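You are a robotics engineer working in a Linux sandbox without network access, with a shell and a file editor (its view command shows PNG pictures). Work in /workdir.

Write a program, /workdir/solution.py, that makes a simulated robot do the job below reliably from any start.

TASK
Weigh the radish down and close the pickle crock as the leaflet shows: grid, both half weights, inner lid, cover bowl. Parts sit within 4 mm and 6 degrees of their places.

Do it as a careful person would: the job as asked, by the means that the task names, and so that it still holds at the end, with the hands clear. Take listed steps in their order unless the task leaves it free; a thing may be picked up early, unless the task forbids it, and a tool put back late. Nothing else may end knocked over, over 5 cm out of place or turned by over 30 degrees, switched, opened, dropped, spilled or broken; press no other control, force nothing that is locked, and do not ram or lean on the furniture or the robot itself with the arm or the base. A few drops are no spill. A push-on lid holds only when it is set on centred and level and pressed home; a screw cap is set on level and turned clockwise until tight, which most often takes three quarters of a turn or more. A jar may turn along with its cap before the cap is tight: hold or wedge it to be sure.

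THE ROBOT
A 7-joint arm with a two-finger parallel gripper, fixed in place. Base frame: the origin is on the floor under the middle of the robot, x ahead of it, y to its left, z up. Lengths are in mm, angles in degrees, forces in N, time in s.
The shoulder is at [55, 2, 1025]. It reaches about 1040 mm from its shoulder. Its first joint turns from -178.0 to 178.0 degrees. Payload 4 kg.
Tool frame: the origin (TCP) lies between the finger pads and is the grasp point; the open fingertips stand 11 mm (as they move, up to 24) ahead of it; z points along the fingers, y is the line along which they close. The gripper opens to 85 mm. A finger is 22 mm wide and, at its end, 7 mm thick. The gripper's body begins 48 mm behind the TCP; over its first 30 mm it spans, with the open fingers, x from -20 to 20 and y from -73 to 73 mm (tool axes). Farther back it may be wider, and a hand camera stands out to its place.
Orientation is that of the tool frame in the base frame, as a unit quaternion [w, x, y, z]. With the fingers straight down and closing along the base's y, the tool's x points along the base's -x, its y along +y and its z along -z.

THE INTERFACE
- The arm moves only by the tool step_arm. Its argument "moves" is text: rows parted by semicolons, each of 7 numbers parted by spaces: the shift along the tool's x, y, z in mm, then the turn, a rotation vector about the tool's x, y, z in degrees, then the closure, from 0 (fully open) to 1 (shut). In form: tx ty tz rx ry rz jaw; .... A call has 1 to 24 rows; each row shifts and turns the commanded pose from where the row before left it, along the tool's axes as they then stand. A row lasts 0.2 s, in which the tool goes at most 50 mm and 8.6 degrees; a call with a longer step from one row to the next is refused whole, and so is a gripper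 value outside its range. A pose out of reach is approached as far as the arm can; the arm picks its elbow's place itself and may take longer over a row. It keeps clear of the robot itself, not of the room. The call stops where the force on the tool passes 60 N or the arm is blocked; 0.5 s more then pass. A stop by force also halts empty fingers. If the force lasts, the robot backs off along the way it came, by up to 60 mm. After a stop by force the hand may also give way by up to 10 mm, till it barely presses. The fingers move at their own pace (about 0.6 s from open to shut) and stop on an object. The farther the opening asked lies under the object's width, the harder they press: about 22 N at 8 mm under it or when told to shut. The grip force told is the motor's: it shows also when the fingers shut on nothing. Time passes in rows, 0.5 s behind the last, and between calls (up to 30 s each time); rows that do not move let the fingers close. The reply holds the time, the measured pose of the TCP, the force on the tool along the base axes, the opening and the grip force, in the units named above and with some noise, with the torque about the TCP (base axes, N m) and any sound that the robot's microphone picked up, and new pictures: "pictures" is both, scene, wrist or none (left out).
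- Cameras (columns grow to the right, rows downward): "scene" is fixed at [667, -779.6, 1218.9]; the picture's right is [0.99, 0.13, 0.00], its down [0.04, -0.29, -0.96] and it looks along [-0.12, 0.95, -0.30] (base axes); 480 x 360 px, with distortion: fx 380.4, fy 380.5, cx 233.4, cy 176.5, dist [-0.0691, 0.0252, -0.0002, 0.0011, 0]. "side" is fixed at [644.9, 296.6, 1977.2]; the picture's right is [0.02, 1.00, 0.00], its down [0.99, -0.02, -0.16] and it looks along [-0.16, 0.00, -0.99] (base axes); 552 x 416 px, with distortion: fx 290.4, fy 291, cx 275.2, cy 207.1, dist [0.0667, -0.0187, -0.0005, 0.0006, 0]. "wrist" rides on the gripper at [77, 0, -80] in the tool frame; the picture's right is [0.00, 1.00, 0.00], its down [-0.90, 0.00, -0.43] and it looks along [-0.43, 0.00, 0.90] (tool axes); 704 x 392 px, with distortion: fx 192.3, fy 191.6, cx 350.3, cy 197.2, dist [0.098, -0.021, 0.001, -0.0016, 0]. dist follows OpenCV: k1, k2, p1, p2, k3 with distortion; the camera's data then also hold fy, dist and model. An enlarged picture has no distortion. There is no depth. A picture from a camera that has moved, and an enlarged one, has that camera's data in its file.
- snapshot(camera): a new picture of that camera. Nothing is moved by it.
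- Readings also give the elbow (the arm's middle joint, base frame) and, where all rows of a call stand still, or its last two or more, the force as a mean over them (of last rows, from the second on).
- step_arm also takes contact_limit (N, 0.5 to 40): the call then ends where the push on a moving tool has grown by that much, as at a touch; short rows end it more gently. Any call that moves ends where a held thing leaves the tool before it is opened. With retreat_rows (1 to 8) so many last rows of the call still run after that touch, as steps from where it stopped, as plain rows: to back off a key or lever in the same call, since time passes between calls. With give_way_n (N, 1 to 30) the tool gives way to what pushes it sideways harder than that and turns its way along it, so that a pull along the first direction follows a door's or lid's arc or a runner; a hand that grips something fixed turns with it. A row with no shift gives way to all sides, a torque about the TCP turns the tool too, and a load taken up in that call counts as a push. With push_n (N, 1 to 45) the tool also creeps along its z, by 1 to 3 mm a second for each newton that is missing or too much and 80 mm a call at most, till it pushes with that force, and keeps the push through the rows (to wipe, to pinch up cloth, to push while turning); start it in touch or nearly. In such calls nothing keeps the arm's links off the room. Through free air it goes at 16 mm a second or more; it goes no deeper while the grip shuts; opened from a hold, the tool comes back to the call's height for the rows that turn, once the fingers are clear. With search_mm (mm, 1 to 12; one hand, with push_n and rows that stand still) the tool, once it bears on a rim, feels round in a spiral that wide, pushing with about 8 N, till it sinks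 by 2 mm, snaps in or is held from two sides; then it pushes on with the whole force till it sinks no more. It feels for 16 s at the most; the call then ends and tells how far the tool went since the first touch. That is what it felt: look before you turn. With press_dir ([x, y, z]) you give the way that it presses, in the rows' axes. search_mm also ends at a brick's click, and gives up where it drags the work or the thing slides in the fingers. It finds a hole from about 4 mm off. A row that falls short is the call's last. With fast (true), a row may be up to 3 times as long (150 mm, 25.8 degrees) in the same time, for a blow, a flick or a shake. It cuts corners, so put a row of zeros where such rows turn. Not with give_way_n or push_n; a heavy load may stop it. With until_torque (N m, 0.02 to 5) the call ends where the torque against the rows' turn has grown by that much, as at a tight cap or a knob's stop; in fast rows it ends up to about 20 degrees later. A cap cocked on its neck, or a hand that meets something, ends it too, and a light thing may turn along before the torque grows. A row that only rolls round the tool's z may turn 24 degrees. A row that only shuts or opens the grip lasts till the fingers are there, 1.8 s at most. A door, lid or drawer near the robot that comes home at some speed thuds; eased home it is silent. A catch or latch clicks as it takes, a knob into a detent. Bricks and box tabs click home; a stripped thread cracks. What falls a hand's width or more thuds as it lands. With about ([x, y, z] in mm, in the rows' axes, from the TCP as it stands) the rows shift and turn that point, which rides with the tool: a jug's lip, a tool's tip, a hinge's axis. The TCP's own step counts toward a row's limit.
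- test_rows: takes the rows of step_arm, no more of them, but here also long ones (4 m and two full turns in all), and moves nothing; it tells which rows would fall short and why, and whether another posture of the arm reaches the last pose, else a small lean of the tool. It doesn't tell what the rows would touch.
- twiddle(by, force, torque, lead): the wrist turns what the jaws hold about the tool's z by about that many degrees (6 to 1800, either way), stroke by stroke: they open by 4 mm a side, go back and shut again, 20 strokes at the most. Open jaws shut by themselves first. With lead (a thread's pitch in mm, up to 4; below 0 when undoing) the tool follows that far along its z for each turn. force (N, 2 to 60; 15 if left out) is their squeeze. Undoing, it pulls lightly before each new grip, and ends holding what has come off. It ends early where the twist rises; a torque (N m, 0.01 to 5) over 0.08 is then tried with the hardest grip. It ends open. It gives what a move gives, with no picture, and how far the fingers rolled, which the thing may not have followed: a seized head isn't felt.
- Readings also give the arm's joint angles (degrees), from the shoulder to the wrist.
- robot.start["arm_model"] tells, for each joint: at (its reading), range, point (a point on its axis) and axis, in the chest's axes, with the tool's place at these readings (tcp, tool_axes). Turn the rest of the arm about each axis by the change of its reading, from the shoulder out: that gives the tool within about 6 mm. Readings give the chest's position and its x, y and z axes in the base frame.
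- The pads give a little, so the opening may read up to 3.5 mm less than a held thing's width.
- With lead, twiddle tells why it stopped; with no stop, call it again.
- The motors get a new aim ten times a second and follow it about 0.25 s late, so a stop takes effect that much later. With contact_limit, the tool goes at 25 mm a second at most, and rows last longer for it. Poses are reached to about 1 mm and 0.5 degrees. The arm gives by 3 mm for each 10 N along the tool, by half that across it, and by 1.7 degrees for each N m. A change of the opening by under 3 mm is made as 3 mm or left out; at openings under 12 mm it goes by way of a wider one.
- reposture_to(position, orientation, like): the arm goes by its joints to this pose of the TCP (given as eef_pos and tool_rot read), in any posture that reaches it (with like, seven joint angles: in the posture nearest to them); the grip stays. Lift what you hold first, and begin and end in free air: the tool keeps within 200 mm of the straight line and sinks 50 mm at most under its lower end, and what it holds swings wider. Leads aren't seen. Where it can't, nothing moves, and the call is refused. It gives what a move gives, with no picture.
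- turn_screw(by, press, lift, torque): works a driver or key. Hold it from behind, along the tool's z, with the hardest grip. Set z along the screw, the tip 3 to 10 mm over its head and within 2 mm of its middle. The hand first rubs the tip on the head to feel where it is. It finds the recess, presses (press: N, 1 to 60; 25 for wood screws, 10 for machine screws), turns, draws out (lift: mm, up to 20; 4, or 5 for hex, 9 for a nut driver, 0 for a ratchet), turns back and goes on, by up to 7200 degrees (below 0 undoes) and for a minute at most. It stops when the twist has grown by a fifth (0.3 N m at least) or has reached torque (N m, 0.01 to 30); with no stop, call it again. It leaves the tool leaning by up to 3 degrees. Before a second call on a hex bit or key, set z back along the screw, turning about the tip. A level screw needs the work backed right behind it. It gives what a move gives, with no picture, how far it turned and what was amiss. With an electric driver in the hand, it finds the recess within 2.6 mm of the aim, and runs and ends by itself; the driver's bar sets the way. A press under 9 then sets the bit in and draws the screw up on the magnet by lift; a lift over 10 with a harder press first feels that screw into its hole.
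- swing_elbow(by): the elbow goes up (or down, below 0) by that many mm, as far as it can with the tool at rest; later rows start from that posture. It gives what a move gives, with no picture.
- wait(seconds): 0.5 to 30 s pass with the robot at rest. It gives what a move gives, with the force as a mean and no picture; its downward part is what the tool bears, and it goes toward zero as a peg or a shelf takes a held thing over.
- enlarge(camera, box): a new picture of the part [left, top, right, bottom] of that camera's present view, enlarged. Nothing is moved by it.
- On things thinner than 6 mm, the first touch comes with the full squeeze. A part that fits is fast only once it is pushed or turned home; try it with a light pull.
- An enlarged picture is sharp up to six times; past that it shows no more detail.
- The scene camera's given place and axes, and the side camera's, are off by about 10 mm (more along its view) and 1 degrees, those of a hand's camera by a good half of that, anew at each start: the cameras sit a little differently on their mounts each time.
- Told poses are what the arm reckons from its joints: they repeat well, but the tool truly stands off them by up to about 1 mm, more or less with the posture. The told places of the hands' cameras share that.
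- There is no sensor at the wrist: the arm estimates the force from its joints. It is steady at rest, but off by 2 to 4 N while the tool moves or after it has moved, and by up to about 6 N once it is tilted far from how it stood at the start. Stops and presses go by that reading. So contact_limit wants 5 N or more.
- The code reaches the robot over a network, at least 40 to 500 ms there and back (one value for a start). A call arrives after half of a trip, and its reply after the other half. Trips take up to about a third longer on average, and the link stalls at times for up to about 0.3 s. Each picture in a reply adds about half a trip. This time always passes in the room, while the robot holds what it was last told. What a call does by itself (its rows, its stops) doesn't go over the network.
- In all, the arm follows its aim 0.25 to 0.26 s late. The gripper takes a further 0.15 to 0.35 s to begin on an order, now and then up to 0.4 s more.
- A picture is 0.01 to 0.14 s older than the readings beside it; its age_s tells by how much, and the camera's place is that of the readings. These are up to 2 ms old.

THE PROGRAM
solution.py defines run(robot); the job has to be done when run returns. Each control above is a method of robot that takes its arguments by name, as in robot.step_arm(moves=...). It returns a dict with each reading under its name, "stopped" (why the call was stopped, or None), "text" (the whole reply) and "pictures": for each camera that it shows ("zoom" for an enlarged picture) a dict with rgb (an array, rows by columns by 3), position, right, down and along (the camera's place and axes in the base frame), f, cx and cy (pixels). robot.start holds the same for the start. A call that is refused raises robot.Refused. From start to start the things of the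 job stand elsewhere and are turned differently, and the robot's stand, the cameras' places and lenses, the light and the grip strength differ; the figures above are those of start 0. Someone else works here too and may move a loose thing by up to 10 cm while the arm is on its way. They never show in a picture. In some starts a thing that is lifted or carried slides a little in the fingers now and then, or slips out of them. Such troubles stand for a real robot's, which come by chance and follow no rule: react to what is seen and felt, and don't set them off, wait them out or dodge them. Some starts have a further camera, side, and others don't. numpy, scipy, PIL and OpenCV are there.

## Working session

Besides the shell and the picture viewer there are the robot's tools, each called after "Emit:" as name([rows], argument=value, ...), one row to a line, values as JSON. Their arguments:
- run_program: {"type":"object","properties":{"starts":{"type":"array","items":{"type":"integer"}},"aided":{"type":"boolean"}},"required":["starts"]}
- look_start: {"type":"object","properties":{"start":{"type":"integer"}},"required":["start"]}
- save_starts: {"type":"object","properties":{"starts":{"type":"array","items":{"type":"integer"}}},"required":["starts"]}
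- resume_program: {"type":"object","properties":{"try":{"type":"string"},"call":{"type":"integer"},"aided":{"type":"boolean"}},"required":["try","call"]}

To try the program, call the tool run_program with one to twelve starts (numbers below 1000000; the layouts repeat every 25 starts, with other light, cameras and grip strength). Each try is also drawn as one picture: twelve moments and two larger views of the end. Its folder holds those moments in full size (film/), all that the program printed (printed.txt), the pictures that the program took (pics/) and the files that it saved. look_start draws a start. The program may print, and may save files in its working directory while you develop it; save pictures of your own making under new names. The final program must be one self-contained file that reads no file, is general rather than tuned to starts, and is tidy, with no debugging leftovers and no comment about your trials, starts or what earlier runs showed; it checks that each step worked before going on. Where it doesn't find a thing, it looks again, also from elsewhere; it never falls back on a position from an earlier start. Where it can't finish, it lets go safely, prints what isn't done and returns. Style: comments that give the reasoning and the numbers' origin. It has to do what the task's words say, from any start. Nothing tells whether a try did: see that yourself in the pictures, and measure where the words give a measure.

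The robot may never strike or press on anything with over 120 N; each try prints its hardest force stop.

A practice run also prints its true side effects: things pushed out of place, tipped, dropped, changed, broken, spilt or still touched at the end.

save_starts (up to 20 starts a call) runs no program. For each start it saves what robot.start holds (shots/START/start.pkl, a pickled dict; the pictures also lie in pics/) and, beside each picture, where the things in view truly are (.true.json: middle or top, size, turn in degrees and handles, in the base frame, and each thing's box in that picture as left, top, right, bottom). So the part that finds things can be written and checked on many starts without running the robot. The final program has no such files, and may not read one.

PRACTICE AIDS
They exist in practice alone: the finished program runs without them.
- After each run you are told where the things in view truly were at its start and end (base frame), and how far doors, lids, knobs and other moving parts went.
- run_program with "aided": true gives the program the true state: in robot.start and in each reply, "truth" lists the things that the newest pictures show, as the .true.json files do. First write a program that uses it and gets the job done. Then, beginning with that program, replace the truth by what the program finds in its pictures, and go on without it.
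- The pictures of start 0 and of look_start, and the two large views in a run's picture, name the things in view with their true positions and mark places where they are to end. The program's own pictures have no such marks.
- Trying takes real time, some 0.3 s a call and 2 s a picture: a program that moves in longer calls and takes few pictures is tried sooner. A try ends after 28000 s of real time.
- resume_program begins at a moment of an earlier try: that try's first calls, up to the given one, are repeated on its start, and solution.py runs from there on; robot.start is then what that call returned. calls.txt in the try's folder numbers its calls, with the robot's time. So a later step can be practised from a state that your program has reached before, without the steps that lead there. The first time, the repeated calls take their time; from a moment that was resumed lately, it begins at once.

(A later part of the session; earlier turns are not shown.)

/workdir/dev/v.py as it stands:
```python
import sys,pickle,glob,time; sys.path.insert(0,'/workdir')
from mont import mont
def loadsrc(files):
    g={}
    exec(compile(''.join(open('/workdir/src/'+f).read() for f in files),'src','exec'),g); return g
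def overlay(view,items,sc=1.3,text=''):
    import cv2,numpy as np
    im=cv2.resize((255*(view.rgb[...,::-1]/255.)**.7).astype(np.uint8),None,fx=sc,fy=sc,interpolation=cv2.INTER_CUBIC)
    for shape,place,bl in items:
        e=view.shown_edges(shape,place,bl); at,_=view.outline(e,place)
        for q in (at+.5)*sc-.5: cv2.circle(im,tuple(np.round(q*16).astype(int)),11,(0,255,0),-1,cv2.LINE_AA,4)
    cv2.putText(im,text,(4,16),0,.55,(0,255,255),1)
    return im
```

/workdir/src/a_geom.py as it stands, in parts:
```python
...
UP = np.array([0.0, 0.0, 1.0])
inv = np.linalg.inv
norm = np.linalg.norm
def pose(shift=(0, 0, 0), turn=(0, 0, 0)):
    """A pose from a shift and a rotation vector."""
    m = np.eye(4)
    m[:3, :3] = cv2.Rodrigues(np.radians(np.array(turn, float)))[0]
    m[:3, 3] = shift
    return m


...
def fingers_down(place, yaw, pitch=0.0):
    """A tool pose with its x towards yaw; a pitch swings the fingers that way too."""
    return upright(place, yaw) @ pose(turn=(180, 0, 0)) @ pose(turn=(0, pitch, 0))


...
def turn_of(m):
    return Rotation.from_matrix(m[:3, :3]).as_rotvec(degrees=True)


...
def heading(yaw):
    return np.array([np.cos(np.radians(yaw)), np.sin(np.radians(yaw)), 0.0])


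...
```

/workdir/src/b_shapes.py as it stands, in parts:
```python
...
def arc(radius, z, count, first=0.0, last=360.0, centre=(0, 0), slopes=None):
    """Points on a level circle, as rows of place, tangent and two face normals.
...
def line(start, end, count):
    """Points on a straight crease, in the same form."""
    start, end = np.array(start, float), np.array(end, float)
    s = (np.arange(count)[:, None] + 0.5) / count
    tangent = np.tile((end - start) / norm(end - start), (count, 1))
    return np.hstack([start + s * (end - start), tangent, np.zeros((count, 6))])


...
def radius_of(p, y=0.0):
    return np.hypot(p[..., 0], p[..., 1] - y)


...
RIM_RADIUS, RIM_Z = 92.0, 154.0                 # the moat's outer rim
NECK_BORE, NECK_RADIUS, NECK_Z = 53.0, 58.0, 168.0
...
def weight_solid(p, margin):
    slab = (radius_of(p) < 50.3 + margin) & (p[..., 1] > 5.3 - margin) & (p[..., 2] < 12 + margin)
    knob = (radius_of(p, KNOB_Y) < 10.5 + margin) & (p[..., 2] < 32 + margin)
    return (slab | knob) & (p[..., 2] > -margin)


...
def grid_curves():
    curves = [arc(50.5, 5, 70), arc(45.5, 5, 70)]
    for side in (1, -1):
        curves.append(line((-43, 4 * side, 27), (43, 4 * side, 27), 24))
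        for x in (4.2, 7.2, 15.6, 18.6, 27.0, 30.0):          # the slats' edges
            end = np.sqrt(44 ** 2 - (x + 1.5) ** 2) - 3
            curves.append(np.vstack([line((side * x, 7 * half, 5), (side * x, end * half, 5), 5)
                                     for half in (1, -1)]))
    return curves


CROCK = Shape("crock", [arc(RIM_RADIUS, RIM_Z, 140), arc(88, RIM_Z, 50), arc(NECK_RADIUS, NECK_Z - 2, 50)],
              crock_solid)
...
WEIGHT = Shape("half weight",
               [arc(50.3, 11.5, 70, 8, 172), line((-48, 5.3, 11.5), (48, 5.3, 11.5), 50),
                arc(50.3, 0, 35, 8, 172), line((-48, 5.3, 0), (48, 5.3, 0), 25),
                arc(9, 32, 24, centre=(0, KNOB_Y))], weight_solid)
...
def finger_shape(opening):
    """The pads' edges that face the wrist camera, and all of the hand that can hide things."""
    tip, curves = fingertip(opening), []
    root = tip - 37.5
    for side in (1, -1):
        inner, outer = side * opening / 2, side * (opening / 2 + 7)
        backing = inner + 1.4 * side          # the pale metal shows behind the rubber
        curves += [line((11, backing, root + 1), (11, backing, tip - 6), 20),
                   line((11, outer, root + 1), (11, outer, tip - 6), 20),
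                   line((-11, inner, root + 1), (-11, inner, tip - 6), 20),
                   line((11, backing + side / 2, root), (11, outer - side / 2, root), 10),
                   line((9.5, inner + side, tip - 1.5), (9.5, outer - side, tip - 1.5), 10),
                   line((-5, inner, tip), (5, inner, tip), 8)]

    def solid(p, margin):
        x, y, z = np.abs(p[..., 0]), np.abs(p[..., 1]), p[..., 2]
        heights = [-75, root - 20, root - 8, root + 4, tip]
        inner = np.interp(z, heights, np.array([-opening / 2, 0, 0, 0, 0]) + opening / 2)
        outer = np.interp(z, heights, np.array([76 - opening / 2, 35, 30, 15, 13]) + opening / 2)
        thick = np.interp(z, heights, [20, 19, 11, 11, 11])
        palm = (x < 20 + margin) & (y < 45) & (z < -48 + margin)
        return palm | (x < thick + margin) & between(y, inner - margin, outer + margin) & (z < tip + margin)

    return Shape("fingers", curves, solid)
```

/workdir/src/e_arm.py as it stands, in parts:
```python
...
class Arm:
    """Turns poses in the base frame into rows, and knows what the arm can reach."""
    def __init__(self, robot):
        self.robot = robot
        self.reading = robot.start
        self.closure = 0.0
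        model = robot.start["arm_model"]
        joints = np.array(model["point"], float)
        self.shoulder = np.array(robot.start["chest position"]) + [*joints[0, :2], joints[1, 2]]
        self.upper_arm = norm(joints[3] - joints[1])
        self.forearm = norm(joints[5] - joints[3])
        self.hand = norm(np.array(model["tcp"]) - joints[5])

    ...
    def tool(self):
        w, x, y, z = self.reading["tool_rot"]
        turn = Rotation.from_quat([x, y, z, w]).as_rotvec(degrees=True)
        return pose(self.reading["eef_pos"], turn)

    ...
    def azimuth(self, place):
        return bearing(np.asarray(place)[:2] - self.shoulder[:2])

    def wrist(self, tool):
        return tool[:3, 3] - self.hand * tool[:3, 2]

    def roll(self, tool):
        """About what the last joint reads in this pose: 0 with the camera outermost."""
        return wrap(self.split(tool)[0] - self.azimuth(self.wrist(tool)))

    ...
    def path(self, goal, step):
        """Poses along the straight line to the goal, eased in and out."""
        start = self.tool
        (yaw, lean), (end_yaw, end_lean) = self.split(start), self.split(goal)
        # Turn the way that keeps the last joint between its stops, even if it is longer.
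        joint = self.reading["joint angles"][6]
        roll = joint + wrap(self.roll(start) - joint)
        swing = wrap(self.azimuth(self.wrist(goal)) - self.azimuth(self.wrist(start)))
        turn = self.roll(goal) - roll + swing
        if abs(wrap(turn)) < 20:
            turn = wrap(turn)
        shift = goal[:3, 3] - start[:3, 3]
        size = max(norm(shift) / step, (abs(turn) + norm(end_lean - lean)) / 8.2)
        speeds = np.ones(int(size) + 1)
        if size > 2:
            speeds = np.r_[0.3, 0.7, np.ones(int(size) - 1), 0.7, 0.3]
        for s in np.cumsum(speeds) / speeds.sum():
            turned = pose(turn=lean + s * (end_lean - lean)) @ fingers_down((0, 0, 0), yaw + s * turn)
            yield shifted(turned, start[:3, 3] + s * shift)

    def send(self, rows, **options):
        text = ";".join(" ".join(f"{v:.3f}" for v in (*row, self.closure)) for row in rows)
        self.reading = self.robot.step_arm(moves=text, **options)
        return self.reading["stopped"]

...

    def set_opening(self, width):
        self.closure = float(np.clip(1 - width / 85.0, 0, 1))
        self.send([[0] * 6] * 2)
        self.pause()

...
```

View /workdir/tmp/m.png

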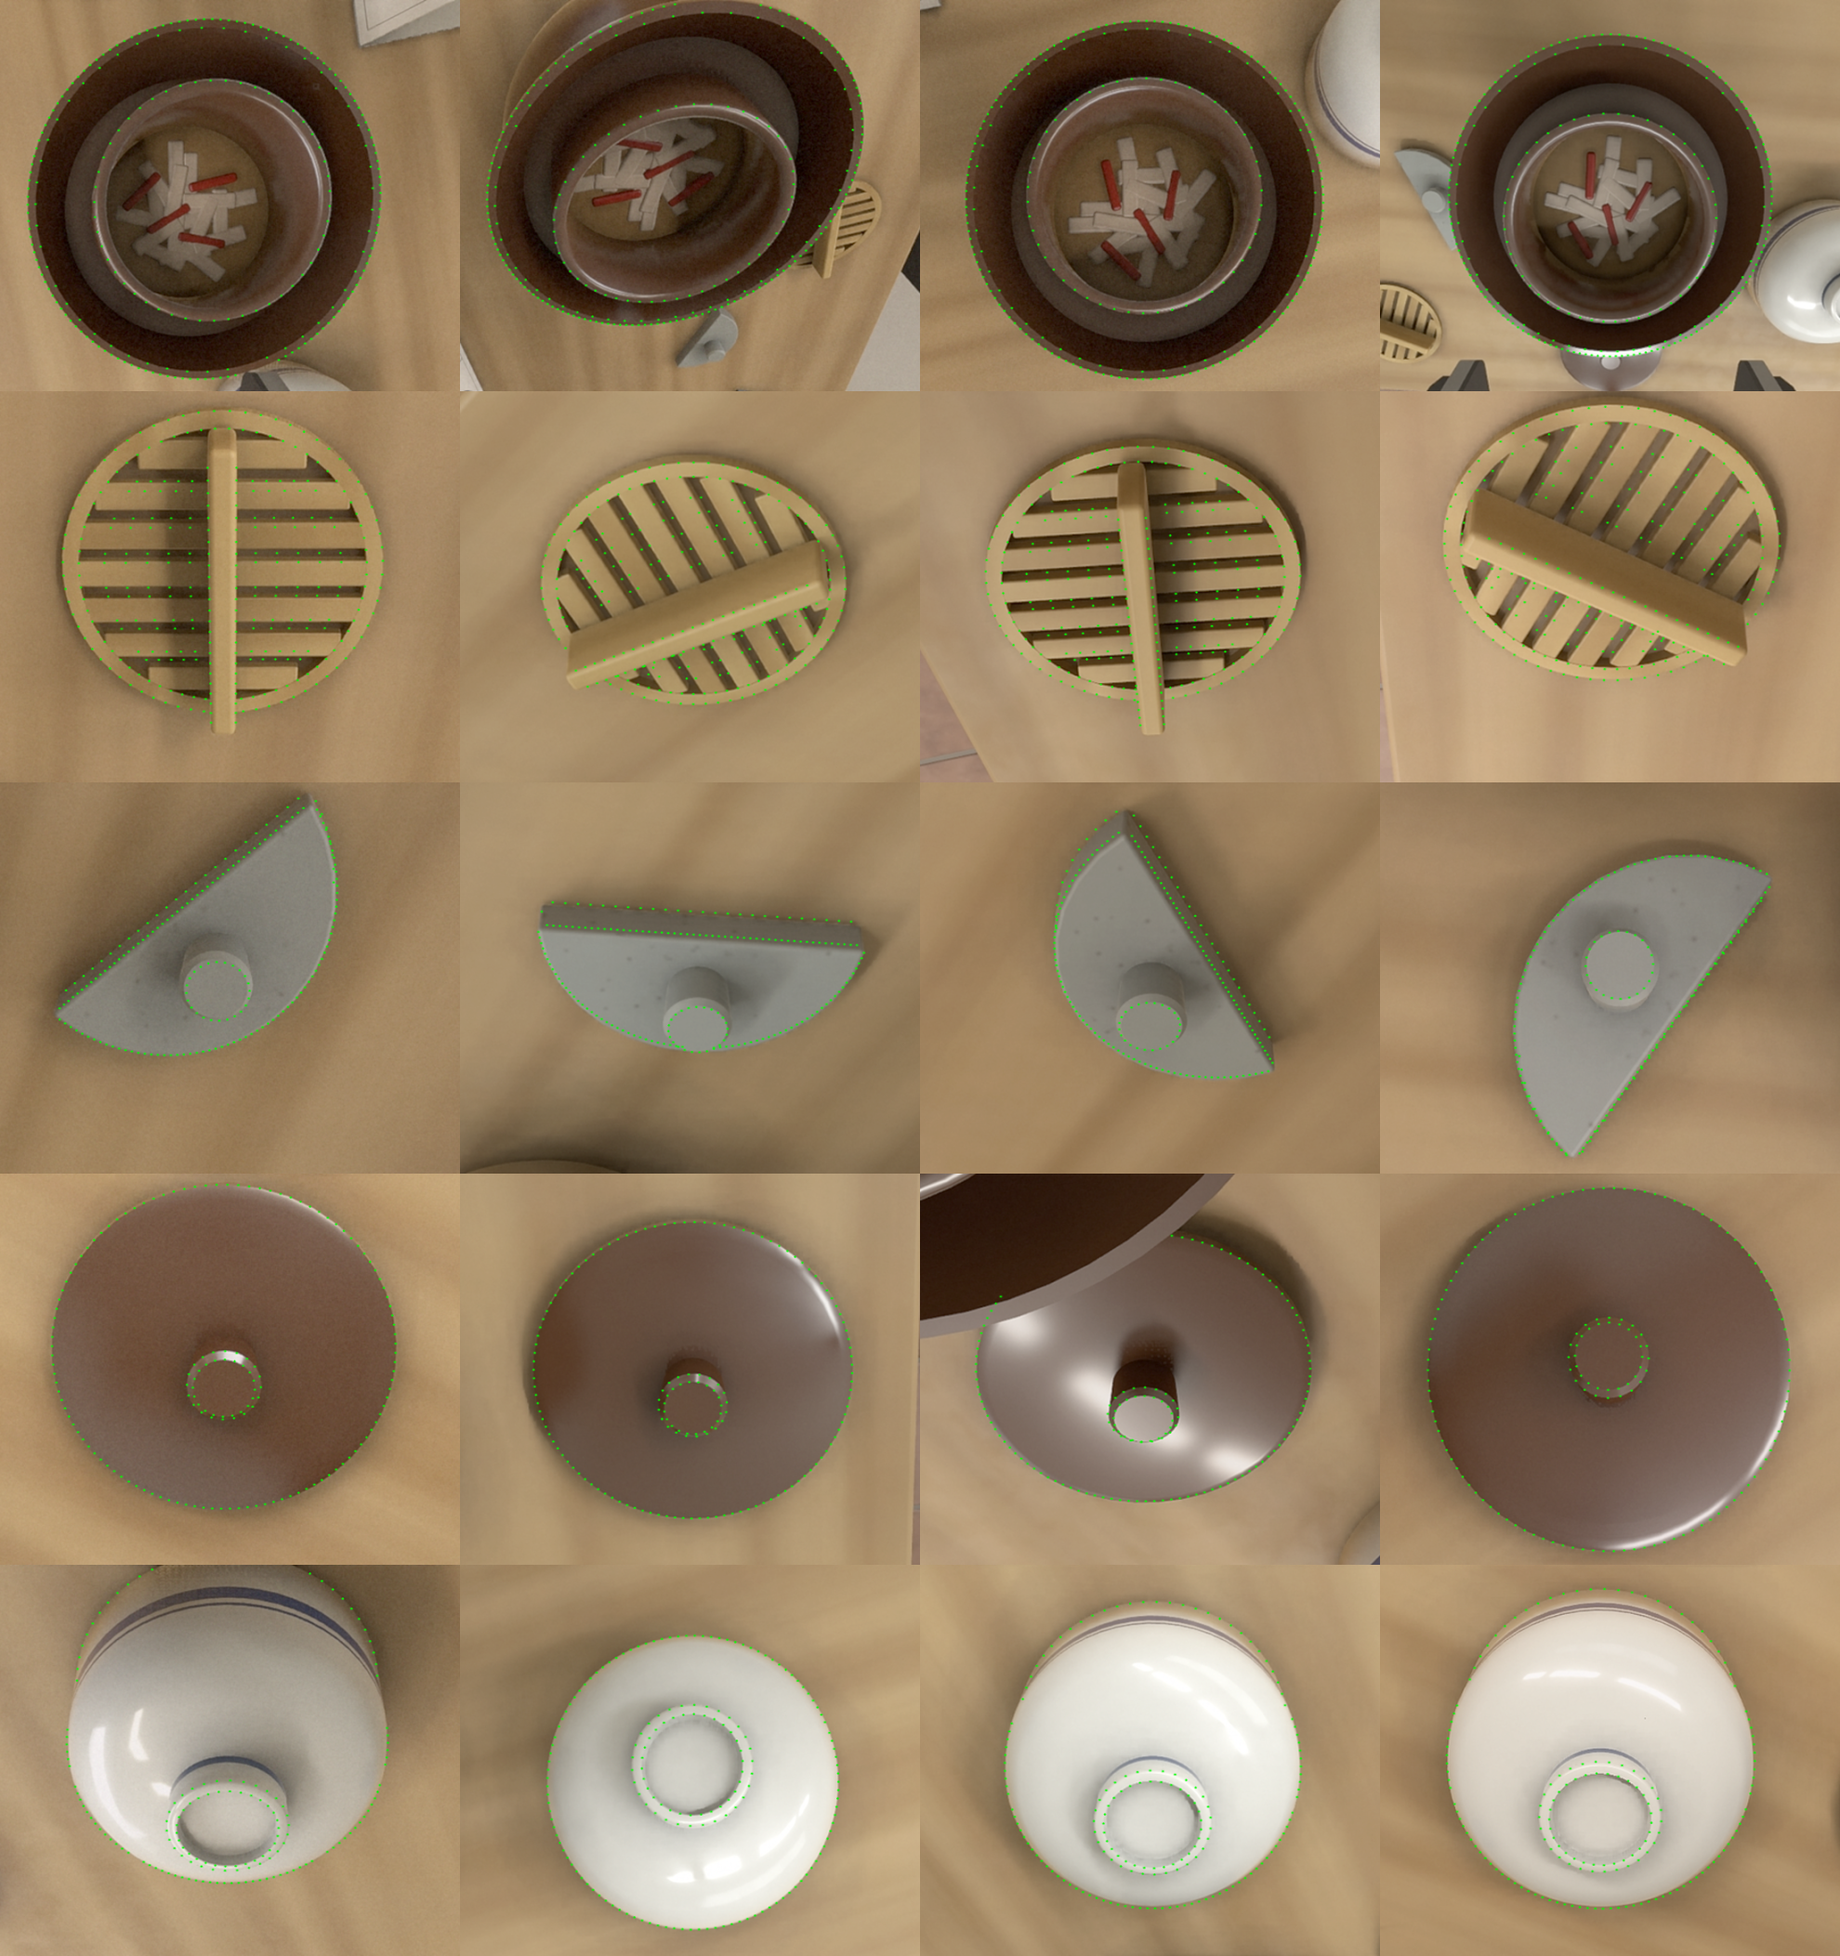

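```bash
cd /workdir; python3 - <<'E'
s=open('src/b_shapes.py').read()
s=s.replace("(4.2, 7.2, 15.6, 18.6, 27.0, 30.0)","(4.25, 8.25, 16.75, 20.75, 29.25, 33.25)").replace("end = np.sqrt(44 ** 2 - (x + 1.5) ** 2) - 3","end = np.sqrt(42 ** 2 - x ** 2) - 3")
s=s.replace("[arc(50.3, 11.5, 70, 8, 172), line((-48, 5.3, 11.5), (48, 5.3, 11.5), 50),","[arc(50, 13.3, 70, 8, 172), line((-48, 5.3, 13.3), (48, 5.3, 13.3), 50),")
s=s.replace("arc(50.3, 0, 35, 8, 172), line((-48, 5.3, 0), (48, 5.3, 0), 25),","arc(50, 0, 35, 8, 172), line((-48, 5.3, 0), (48, 5.3, 0), 25),")
s=s.replace("(radius_of(p) < 50.3 + margin) & (p[..., 1] > 5.3 - margin) & (p[..., 2] < 12 + margin)","(radius_of(p) < 50 + margin) & (p[..., 1] > 5.3 - margin) & (p[..., 2] < 13.5 + margin)")
s=s.replace("arc(88, RIM_Z, 50), arc(NECK_RADIUS, NECK_Z - 2, 50)","arc(87.7, RIM_Z, 50), arc(NECK_RADIUS, NECK_Z - 1.5, 50)")
s=s.replace("backing = inner + 1.4 * side","backing = inner + 1.7 * side")
s=s.replace("4 * side, 27), (43, 4 * side, 27)","4 * side, 26.8), (43, 4 * side, 26.8)")
open('src/b_shapes.py','w').write(s)
E
sed -i 's/-27.8/-27.5/' dev/c1.py; python3 dev/c4.py; python3 dev/c5.py | sed 's/np.float64//'
```

```text
12 [ 0.27  2.01  5.91 -0.24  0.15  0.27] [0.96590909] [170] 0.5219764709472656
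    [ 0.43  1.23  5.86 -0.32  0.17  0.13] [ 0.9  0.3  0.   0.6  0.7 -0.2  0.5 -0.  -0.2  0.7 -0.3 -0.   1.1  0.2
  0. ] [0.9  0.85 0.88 0.78 0.84 0.68 1.   0.87 0.99 0.64 0.77 0.97 0.43 0.72
 0.59 0.54]
3 [ -0.04  -1.07 -20.3   -0.3   -0.16  -0.03] [0.97159091] [171] 0.4896402359008789
    [ 5.300e-01 -4.300e-01 -2.044e+01 -2.000e-02 -1.900e-01 -4.000e-02] [ 0.7 -0.2 -0.   0.  -0.1  0.3 -0.3 -0.  -0.2  0.3 -0.4  0.   0.4 -0.5
  0. ] [0.8  0.87 0.86 0.92 1.   0.93 0.96 0.88 0.73 0.85 0.31 0.6  0.95 0.9
 0.68 0.62]
8 [ 4.44  2.09 -4.97  0.12 -0.37  0.55] [0.97159091] [171] 0.4169292449951172
    [ 4.32  2.15 -5.3   0.32 -0.27  0.55] [ 0.3 -1.  -0.   0.3 -0.9  0.1  0.2 -0.6 -0.  -0.4 -1.4 -0.  -0.3 -0.6
 -0. ] [0.9  0.87 0.65 0.88 0.84 0.81 1.   0.89 0.98 0.64 0.64 0.9  0.47 0.95
 0.64 0.57]
20 [-0.34 -0.93 19.6  -0.45 -0.02  0.05] [1.] [176] 0.3920013904571533
    [-0.82 -1.76 19.68 -0.57  0.12  0.11] [-0.8  0.7 -0.  -1.6  0.3 -0.  -0.6 -0.2 -0.3 -0.4  0.5 -0.  -0.  -0.1
 -0. ] [0.89 0.43 0.68 0.45 0.72 0.69 1.   0.83 0.96 0.69 0.66 0.75 0.87 0.82
 0.76 0.62]
crock
   0 [ 92.    2.1 154. ] [-0.  1.  0.] r 92.0 (array([-0.22,  0.34]), 3088, (0.82))
   1 [ 87.5   5.5 154. ] [-0.1  1.   0. ] r 87.7 (array([-0.09,  0.47]), 1125, (0.86))
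   2 [ 57.9   3.6 166.5] [-0.1  1.   0. ] r 58.0 (array([0.22, 0.59]), 1117, (0.74))
bamboo grid
   0 [50.4  2.3  5. ] [-0.  1.  0.] r 50.5 (array([0.05, 0.09]), 610, (0.99))
   1 [45.5  2.   5. ] [-0.  1.  0.] r 45.5 (array([-0.06,  0.13]), 595, (0.94))
   2 [-41.2   4.   26.8] [1. 0. 0.] r 41.4 (array([ 0.12, -0.07]), 216, (0.88))
   3 [ 4.2 10.2  5. ] [0. 1. 0.] r 11.0 (array([-0.03, -0.32]), 84, (0.99))
   4 [ 8.2 10.1  5. ] [0. 1. 0.] r 13.1 (array([ 0.01, -0.39]), 84, (0.96))
   5 [16.8  9.9  5. ] [0. 1. 0.] r 19.4 (array([-0.02, -0.33]), 84, (0.99))
   6 [20.8  9.7  5. ] [0. 1. 0.] r 22.9 (array([ 0.01, -0.33]), 84, (0.94))
   7 [29.2  9.   5. ] [0. 1. 0.] r 30.6 (array([-0.03, -0.26]), 80, (1.0))
   8 [33.2  8.6  5. ] [0. 1. 0.] r 34.3 (array([-0.01, -0.25]), 79, (0.97))
   9 [-41.2  -4.   26.8] [1. 0. 0.] r 41.4 (array([-0.23,  0.06]), 216, (0.94))
   10 [-4.2 10.2  5. ] [0. 1. 0.] r 11.0 (array([-0.  , -0.43]), 84, (1.0))
   11 [-8.2 10.1  5. ] [0. 1. 0.] r 13.1 (array([-0.03, -0.39]), 85, (0.99))
   12 [-16.8   9.9   5. ] [0. 1. 0.] r 19.4 (array([ 0.01, -0.41]), 84, (0.98))
   13 [-20.8   9.7   5. ] [0. 1. 0.] r 22.9 (array([-0.03, -0.4 ]), 83, (1.0))
   14 [-29.2   9.    5. ] [0. 1. 0.] r 30.6 (array([-0.01, -0.44]), 81, (0.99))
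   15 [-33.2   8.6   5. ] [0. 1. 0.] r 34.3 (array([-0.04, -0.4 ]), 78, (1.0))
half weight
   0 [49.4  8.  13.3] [-0.2  1.   0. ] r 50.0 (array([-0.14,  0.02]), 627, (0.91))
   1 [-47.    5.3  13.3] [1. 0. 0.] r 47.3 (array([-0.19, -0.08]), 456, (0.76))
   2 [49.2  9.   0. ] [-0.2  1.   0. ] r 50.0 (array([-0.15,  0.23]), 139, (0.6))
   3 [-46.1   5.3   0. ] [1. 0. 0.] r 46.4 (array([0.15, 1.03]), 133, (0.63))
   4 [ 8.9 26.2 32. ] [-0.1  1.   0. ] r 27.7 (array([ 0.21, -0.11]), 232, (0.45))
inner lid
   0 [58.   1.7 10. ] [-0.  1.  0.] r 58.0 (array([-0.05,  0.46]), 1046, (0.79))
   1 [ 9.9  1.6 30. ] [-0.2  1.   0. ] r 10.0 (array([0.  , 0.05]), 200, (0.86))
   2 [11.9  1.9 28. ] [-0.2  1.   0. ] r 12.0 (array([ 0. , -0.2]), 200, (0.82))
cover bowl
   0 [67.   1.9 44. ] [-0.  1.  0.] r 67.0 (array([-0.25,  0.34]), 346, (0.9))
   1 [64.5  1.8 53. ] [-0.  1.  0.] r 64.5 (array([ 0.94, -3.31]), 385, (0.84))
   2 [57.   1.6 62. ] [-0.  1.  0.] r 57.0 (array([ 0.86, -0.92]), 52, (1.0))
   3 [42.   1.2 70. ] [-0.  1.  0.] r 42.0 None
   4 [66.9  3.   0. ] [-0.  1.  0.] r 67.0 (array([-0.07,  0.88]), 126, (0.79))
   5 [19.9  2.1 88. ] [-0.1  1.   0. ] r 20.0 (array([-0.1 , -0.07]), 270, (0.9))
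   6 [23.9  2.5 86.5] [-0.1  1.   0. ] r 24.0 (array([-0.33,  0.67]), 270, (0.79))
fingers
   0 [ 11.   44.4 -24.9] [0. 0. 1.] r 45.7 (array([0.33]), 80, (0.91))
   1 [ 11.   49.6 -24.9] [0. 0. 1.] r 50.9 (array([0.17]), 80, (0.88))
   2 [-11.   42.6 -24.9] [0. 0. 1.] r 44.0 (array([0.5]), 80, (0.99))
   3 [ 11.   45.1 -26.6] [0. 1. 0.] r 46.4 (array([0.49]), 40, (0.75))
   4 [ 9.5 43.9  9.4] [0. 1. 0.] r 44.9 (array([0.79]), 40, (0.85))
   5 [-4.4 42.6 10.9] [1. 0. 0.] r 42.9 (array([-0.6]), 32, (0.59))
   6 [ 11.  -44.4 -24.9] [0. 0. 1.] r 45.7 (array([0.17]), 80, (0.52))
   7 [ 11.  -49.6 -24.9] [0. 0. 1.] r 50.9 (array([0.02]), 80, (0.52))
   8 [-11.  -42.6 -24.9] [0. 0. 1.] r 44.0 (array([0.18]), 80, (0.4))
   9 [ 11.  -45.1 -26.6] [ 0. -1.  0.] r 46.4 (array([0.54]), 40, (0.75))
   10 [  9.5 -43.9   9.4] [ 0. -1.  0.] r 44.9 (array([0.75]), 40, (0.72))
   11 [ -4.4 -42.6  10.9] [1. 0. 0.] r 42.9 (array([0.02]), 32, (1.0))
```

```bash
cd /workdir; python3 - <<'E'
s=open('src/e_arm.py').read()
s=s.replace("""        self.closure = 0.0
""","""        self.closure = 0.0
        self.aim = self.tool                   # the commanded pose, which rows start from
""")
s=s.replace("        start = self.tool\n","        start = self.aim\n")
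a=s.index("    def send("); b=s.index("    def set_opening")
s=s[:a]+'''    def send(self, poses, **options):
        """One call through these poses. Returns why the arm did not get there, or None."""
        steps = [inv(a) @ b for a, b in zip([self.aim, *poses], poses)]
        rows = [" ".join(f"{v:.3f}" for v in (*s[:3, 3], *turn_of(s), self.closure)) for s in steps]
        self.reading = self.robot.step_arm(moves=";".join(rows), **options)
        miss = inv(poses[-1]) @ self.tool
        if self.reading["stopped"] or norm(miss[:3, 3]) > 5 or norm(turn_of(miss)) > 2.5:
            self.aim = self.tool
            return self.reading["stopped"] or "the arm fell short"
        # Each move lands about 0.4 mm off, anew each time, so only a part of a miss is lasting.
        self.aim = poses[-1] @ pose(0.3 * miss[:3, 3], 0.3 * turn_of(miss))
        return None

    def move(self, goal, step=45.0, **options):
        """Go to the goal. Returns why the arm stopped on the way, or None."""
        poses = list(self.path(goal, step))
        for batch in np.array_split(poses, (len(poses) + 23) // 24):
            stopped = self.send(batch, **options)
            if stopped:
                return stopped
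        return None

'''+s[b:]
s=s.replace("self.send([[0] * 6] * 2)","self.send([self.aim] * 2)")
open('src/e_arm.py','w').write(s)
E
cat > dev/e4.py <<'E'
import pickle
def run(robot):
    arm=Arm(robot); log=[]; truth={}
    def note(r):
        t=r['truth']; t=t['things'] if isinstance(t,dict) else t
        for k in t:
            n=k['name']
            if n=='half weight' and n in truth and norm(np.array(truth[n]['centre'])-k['centre'])>5: n='half weight2'
            truth[n]=k
    note(robot.start)
    def snap(tag):
        r=robot.snapshot(camera='wrist'); note(r); log.append((tag,'wide',r['pictures']['wrist'],{k:v for k,v in arm.reading.items() if k not in('pictures','truth')}))
    A=[-40,10,60]
    if arm.azimuth(arm.tool[:3,3])>10: A=A[::-1]
    for a in A:
        s=arm.move(fingers_down(arm.shoulder*[1,1,0]+400*heading(a)+1130*UP,a,28)); snap('survey')
        if s: print(s, arm.reading['joint angles'])
        if a==10:
            log.append(('fingers','zoom',robot.enlarge(camera='wrist',box=[150,170,554,392])['pictures']['zoom'],log[-1][3]))
    c=np.array(truth['pickle crock']['centre']); a=arm.azimuth(c)
    s=arm.move(fingers_down([*(c-10*heading(a))[:2],1050],a,15)); snap('crock')
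    pickle.dump((log,truth),open('log.pkl','wb'))
E
cat src/a_geom.py src/e_arm.py dev/e4.py > solution.py
```

```text
(no output)
```

Emit:
run_program(starts=[1000,1001,1002,1003,1004,1005,1006,1007,1008,1009,1010,1011], aided=true)

```text
start 1000: the program ran to its end; ended at 16 s after 9 calls; force stops 0; side effects: none; picture: runs/009_start1000/film.png
truly, at the start (base frame, mm): bamboo grid middle [271.0, 277.0, 754.0], turned 91.0 degrees; half weight middle [383.0, 413.0, 756.0], turned 43.0 degrees; half weight middle [103.0, 477.0, 756.0], turned -79.0 degrees; inner lid middle [705.0, 168.0, 755.0], turned -124.0 degrees; cover bowl middle [836.0, 21.0, 784.0], turned 167.0 degrees
truly, at the end (base frame, mm): bamboo grid middle [271.0, 277.0, 754.0], turned 91.0 degrees; half weight middle [383.0, 413.0, 756.0], turned 43.0 degrees; half weight middle [103.0, 477.0, 756.0], turned -79.0 degrees; inner lid middle [705.0, 168.0, 755.0], turned -124.0 degrees; cover bowl middle [836.0, 21.0, 784.0], turned 167.0 degrees; pickle crock middle [516.0, 304.0, 824.0], turned -45.0 degrees
the arm fell short [-79.7, -57.6, -36.6, 104.9, -66.1, 117.4, 74.0]

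start 1001: the program ran to its end; ended at 15 s after 9 calls; force stops 0; side effects: none; picture: runs/009_start1001/film.png
truly, at the start (base frame, mm): bamboo grid middle [365.0, 351.0, 754.0], turned -65.0 degrees; half weight middle [503.0, 287.0, 756.0], turned 9.0 degrees; half weight middle [376.0, 496.0, 756.0], turned -11.0 degrees; inner lid middle [339.0, -71.0, 755.0], turned -35.0 degrees; cover bowl middle [492.0, -407.0, 784.0], turned -19.0 degrees; leaflet middle [729.0, 446.0, 873.0], turned -108.0 degrees; pickle crock middle [530.0, 0.0, 824.0], turned -90.0 degrees
truly, at the end (base frame, mm): bamboo grid middle [365.0, 351.0, 754.0], turned -65.0 degrees; half weight middle [503.0, 287.0, 756.0], turned 9.0 degrees; half weight middle [376.0, 496.0, 756.0], turned -11.0 degrees; inner lid middle [339.0, -71.0, 755.0], turned -35.0 degrees; cover bowl middle [492.0, -407.0, 784.0], turned -19.0 degrees; pickle crock middle [530.0, 0.0, 824.0], turned -90.0 degrees

start 1002: the program ran to its end; ended at 17 s after 9 calls; force stops 0; side effects: none; picture: runs/009_start1002/film.png
truly, at the start (base frame, mm): bamboo grid middle [249.0, 444.0, 754.0], turned -25.0 degrees; half weight middle [250.0, 631.0, 756.0], turned 24.0 degrees; half weight middle [123.0, 590.0, 756.0], turned 98.0 degrees; inner lid middle [320.0, 207.0, 755.0], turned -171.0 degrees; cover bowl middle [601.0, 76.0, 784.0], turned 97.0 degrees
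truly, at the end (base frame, mm): bamboo grid middle [249.0, 444.0, 754.0], turned -25.0 degrees; half weight middle [250.0, 631.0, 756.0], turned 24.0 degrees; half weight middle [123.0, 590.0, 756.0], turned 98.0 degrees; inner lid middle [320.0, 207.0, 755.0], turned -171.0 degrees; cover bowl middle [601.0, 76.0, 784.0], turned 97.0 degrees; pickle crock middle [445.0, 375.0, 824.0], turned -45.0 degrees

start 1003: the program ran to its end; ended at 18 s after 9 calls; force stops 0; side effects: none; picture: runs/009_start1003/film.png
truly, at the start (base frame, mm): bamboo grid middle [161.0, 485.0, 754.0], turned 114.0 degrees; half weight middle [321.0, 539.0, 756.0], turned -110.0 degrees; half weight middle [19.0, 611.0, 756.0], turned 115.0 degrees; inner lid middle [323.0, 305.0, 755.0], turned 163.0 degrees; cover bowl middle [547.0, 247.0, 784.0], turned 103.0 degrees; pickle crock middle [445.0, 446.0, 824.0], turned -45.0 degrees
truly, at the end (base frame, mm): bamboo grid middle [161.0, 485.0, 754.0], turned 114.0 degrees; half weight middle [321.0, 539.0, 756.0], turned -110.0 degrees; half weight middle [19.0, 611.0, 756.0], turned 115.0 degrees; inner lid middle [323.0, 305.0, 755.0], turned 163.0 degrees; cover bowl middle [547.0, 247.0, 784.0], turned 103.0 degrees; pickle crock middle [445.0, 446.0, 824.0], turned -45.0 degrees

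start 1004: the program ran to its end; ended at 14 s after 9 calls; force stops 0; side effects: none; picture: runs/009_start1004/film.png
truly, at the start (base frame, mm): bamboo grid middle [505.0, 185.0, 754.0], turned -77.0 degrees; half weight middle [498.0, 335.0, 756.0], turned 62.0 degrees; half weight middle [381.0, 481.0, 756.0], turned 49.0 degrees; inner lid middle [410.0, -280.0, 755.0], turned 60.0 degrees; cover bowl middle [576.0, -326.0, 784.0], turned 93.0 degrees; pickle crock middle [580.0, 0.0, 824.0], turned -90.0 degrees
truly, at the end (base frame, mm): bamboo grid middle [505.0, 185.0, 754.0], turned -77.0 degrees; half weight middle [498.0, 335.0, 756.0], turned 62.0 degrees; half weight middle [381.0, 481.0, 756.0], turned 49.0 degrees; inner lid middle [410.0, -280.0, 755.0], turned 60.0 degrees; cover bowl middle [576.0, -326.0, 784.0], turned 93.0 degrees; pickle crock middle [580.0, 0.0, 824.0], turned -90.0 degrees; leaflet middle [843.0, 258.0, 873.0], turned -104.0 degrees

start 1005: the program ran to its end; ended at 15 s after 9 calls; force stops 0; side effects: none; picture: runs/009_start1005/film.png
truly, at the start (base frame, mm): bamboo grid middle [517.0, 216.0, 754.0], turned -71.0 degrees; half weight middle [347.0, 34.0, 756.0], turned -164.0 degrees; half weight middle [413.0, 437.0, 756.0], turned -148.0 degrees; inner lid middle [344.0, -111.0, 755.0], turned 143.0 degrees; cover bowl middle [452.0, -319.0, 784.0], turned -125.0 degrees; pickle crock middle [530.0, 0.0, 824.0], turned -90.0 degrees
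truly, at the end (base frame, mm): bamboo grid middle [517.0, 216.0, 754.0], turned -71.0 degrees; half weight middle [347.0, 34.0, 756.0], turned -164.0 degrees; half weight middle [413.0, 437.0, 756.0], turned -148.0 degrees; inner lid middle [344.0, -111.0, 755.0], turned 143.0 degrees; cover bowl middle [452.0, -319.0, 784.0], turned -125.0 degrees; pickle crock middle [530.0, 0.0, 824.0], turned -90.0 degrees

start 1006: the program ran to its end; ended at 18 s after 10 calls; force stops 0; side effects: none; picture: runs/009_start1006/film.png
truly, at the start (base frame, mm): bamboo grid middle [446.0, 55.0, 754.0], turned 96.0 degrees; half weight middle [544.0, 196.0, 756.0], turned -78.0 degrees; half weight middle [492.0, 319.0, 756.0], turned 135.0 degrees; inner lid middle [546.0, -351.0, 755.0], turned -80.0 degrees; cover bowl middle [543.0, -583.0, 784.0], turned 68.0 degrees; pickle crock middle [480.0, -150.0, 824.0], turned -90.0 degrees
truly, at the end (base frame, mm): bamboo grid middle [446.0, 55.0, 754.0], turned 96.0 degrees; half weight middle [544.0, 196.0, 756.0], turned -78.0 degrees; half weight middle [492.0, 319.0, 756.0], turned 135.0 degrees; inner lid middle [546.0, -351.0, 755.0], turned -80.0 degrees; cover bowl middle [543.0, -583.0, 784.0], turned 68.0 degrees; pickle crock middle [480.0, -150.0, 824.0], turned -90.0 degrees

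start 1007: the program ran to its end; ended at 16 s after 9 calls; force stops 0; side effects: none; picture: runs/009_start1007/film.png
truly, at the start (base frame, mm): bamboo grid middle [437.0, -25.0, 754.0], turned -173.0 degrees; half weight middle [661.0, 146.0, 756.0], turned 171.0 degrees; half weight middle [462.0, 246.0, 756.0], turned 113.0 degrees; inner lid middle [562.0, -223.0, 755.0], turned -178.0 degrees; cover bowl middle [492.0, -427.0, 784.0], turned 176.0 degrees; pickle crock middle [630.0, 0.0, 824.0], turned -90.0 degrees
truly, at the end (base frame, mm): bamboo grid middle [437.0, -25.0, 754.0], turned -173.0 degrees; half weight middle [661.0, 146.0, 756.0], turned 171.0 degrees; half weight middle [462.0, 246.0, 756.0], turned 113.0 degrees; inner lid middle [562.0, -223.0, 755.0], turned -178.0 degrees; cover bowl middle [492.0, -427.0, 784.0], turned 176.0 degrees; pickle crock middle [630.0, 0.0, 824.0], turned -90.0 degrees

start 1008: the program ran to its end; ended at 15 s after 9 calls; force stops 0; side effects: none; picture: runs/009_start1008/film.png
truly, at the start (base frame, mm): bamboo grid middle [293.0, -110.0, 754.0], turned -102.0 degrees; half weight middle [411.0, 145.0, 756.0], turned 150.0 degrees; half weight middle [363.0, 278.0, 756.0], turned 47.0 degrees; inner lid middle [392.0, -355.0, 755.0], turned 58.0 degrees; cover bowl middle [444.0, -530.0, 784.0], turned -97.0 degrees; pickle crock middle [480.0, -150.0, 824.0], turned -90.0 degrees; leaflet middle [695.0, 304.0, 873.0], turned -94.0 degrees
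truly, at the end (base frame, mm): bamboo grid middle [293.0, -110.0, 754.0], turned -102.0 degrees; half weight middle [411.0, 145.0, 756.0], turned 150.0 degrees; half weight middle [363.0, 278.0, 756.0], turned 47.0 degrees; inner lid middle [392.0, -355.0, 755.0], turned 58.0 degrees; cover bowl middle [444.0, -530.0, 784.0], turned -97.0 degrees; pickle crock middle [480.0, -150.0, 824.0], turned -90.0 degrees

start 1009: the program ran to its end; ended at 16 s after 9 calls; force stops 0; side effects: none; picture: runs/009_start1009/film.png
truly, at the start (base frame, mm): bamboo grid middle [247.0, 359.0, 754.0], turned 79.0 degrees; half weight middle [327.0, 503.0, 756.0], turned 128.0 degrees; half weight middle [56.0, 508.0, 756.0], turned -48.0 degrees; inner lid middle [517.0, 38.0, 755.0], turned 10.0 degrees; cover bowl middle [693.0, 136.0, 784.0], turned 66.0 degrees; pickle crock middle [516.0, 304.0, 824.0], turned -45.0 degrees
truly, at the end (base frame, mm): bamboo grid middle [247.0, 359.0, 754.0], turned 79.0 degrees; half weight middle [327.0, 503.0, 756.0], turned 128.0 degrees; half weight middle [56.0, 508.0, 756.0], turned -48.0 degrees; inner lid middle [517.0, 38.0, 755.0], turned 10.0 degrees; cover bowl middle [693.0, 136.0, 784.0], turned 66.0 degrees; pickle crock middle [516.0, 304.0, 824.0], turned -45.0 degrees

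start 1010: the program ran to its end; ended at 15 s after 9 calls; force stops 0; side effects: none; picture: runs/009_start1010/film.png
truly, at the start (base frame, mm): bamboo grid middle [271.0, 291.0, 754.0], turned 83.0 degrees; half weight middle [171.0, 549.0, 756.0], turned -12.0 degrees; half weight middle [136.0, 722.0, 756.0], turned 57.0 degrees; inner lid middle [386.0, 111.0, 755.0], turned -21.0 degrees; cover bowl middle [602.0, 11.0, 784.0], turned 122.0 degrees; pickle crock middle [410.0, 410.0, 824.0], turned -45.0 degrees
truly, at the end (base frame, mm): bamboo grid middle [271.0, 291.0, 754.0], turned 83.0 degrees; half weight middle [171.0, 549.0, 756.0], turned -12.0 degrees; half weight middle [136.0, 722.0, 756.0], turned 57.0 degrees; inner lid middle [386.0, 111.0, 755.0], turned -21.0 degrees; cover bowl middle [602.0, 11.0, 784.0], turned 122.0 degrees; pickle crock middle [410.0, 410.0, 824.0], turned -45.0 degrees

start 1011: the program ran to its end; ended at 18 s after 9 calls; force stops 0; side effects: none; picture: runs/009_start1011/film.png
truly, at the start (base frame, mm): bamboo grid middle [217.0, 399.0, 754.0], turned 73.0 degrees; half weight middle [355.0, 517.0, 756.0], turned -90.0 degrees; half weight middle [120.0, 492.0, 756.0], turned 22.0 degrees; inner lid middle [363.0, 135.0, 755.0], turned -22.0 degrees; cover bowl middle [721.0, -10.0, 784.0], turned 132.0 degrees; pickle crock middle [445.0, 375.0, 824.0], turned -45.0 degrees
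truly, at the end (base frame, mm): bamboo grid middle [217.0, 399.0, 754.0], turned 73.0 degrees; half weight middle [355.0, 517.0, 756.0], turned -90.0 degrees; half weight middle [120.0, 492.0, 756.0], turned 22.0 degrees; inner lid middle [363.0, 135.0, 755.0], turned -22.0 degrees; cover bowl middle [721.0, -10.0, 784.0], turned 132.0 degrees; pickle crock middle [445.0, 375.0, 824.0], turned -45.0 degrees
```

```bash
cd /workdir; python3 - <<'E'
s=open('src/e_arm.py').read()
s=s.replace('''    def set_opening''','''    def reposture(self, goal):
        """Go to a pose in free air by the joints, ending with the elbow straight up."""
        x, y, z, w = Rotation.from_matrix(goal[:3, :3]).as_quat()
        like = [self.azimuth(self.wrist(goal)), 10, 0, 95, 0, 70, self.roll(goal)]
        self.reading = self.robot.reposture_to(position=goal[:3, 3].tolist(), like=[float(a) for a in like],
                                               orientation=[float(q) for q in (w, x, y, z)])
        self.aim = self.tool
        return self.reading["stopped"]

    def set_opening''')
open('src/e_arm.py','w').write(s)
s=open('dev/e4.py').read()
s=s.replace("s=arm.move(fingers_down(arm.shoulder*[1,1,0]+400*heading(a)+1130*UP,a,28)); snap('survey')","s=(arm.reposture if a==A[0] else arm.move)(fingers_down(arm.shoulder*[1,1,0]+400*heading(a)+1130*UP,a,28)); snap('survey'); J.append(np.round(arm.reading['joint angles']).astype(int).tolist())")
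s=s.replace("A=[-40,10,60]","A=[-40,10,60]; J=[]")
s=s.replace("    pickle.dump(","    J.append(arm.reading['joint angles']); r=robot.swing_elbow(by=200); print(J[0],J[2],J[3],r['joint angles'],r['t'])\n    pickle.dump(")
open('dev/e4.py','w').write(s)
E
cat src/a_geom.py src/e_arm.py dev/e4.py > solution.py
```

```text
(no output)
```

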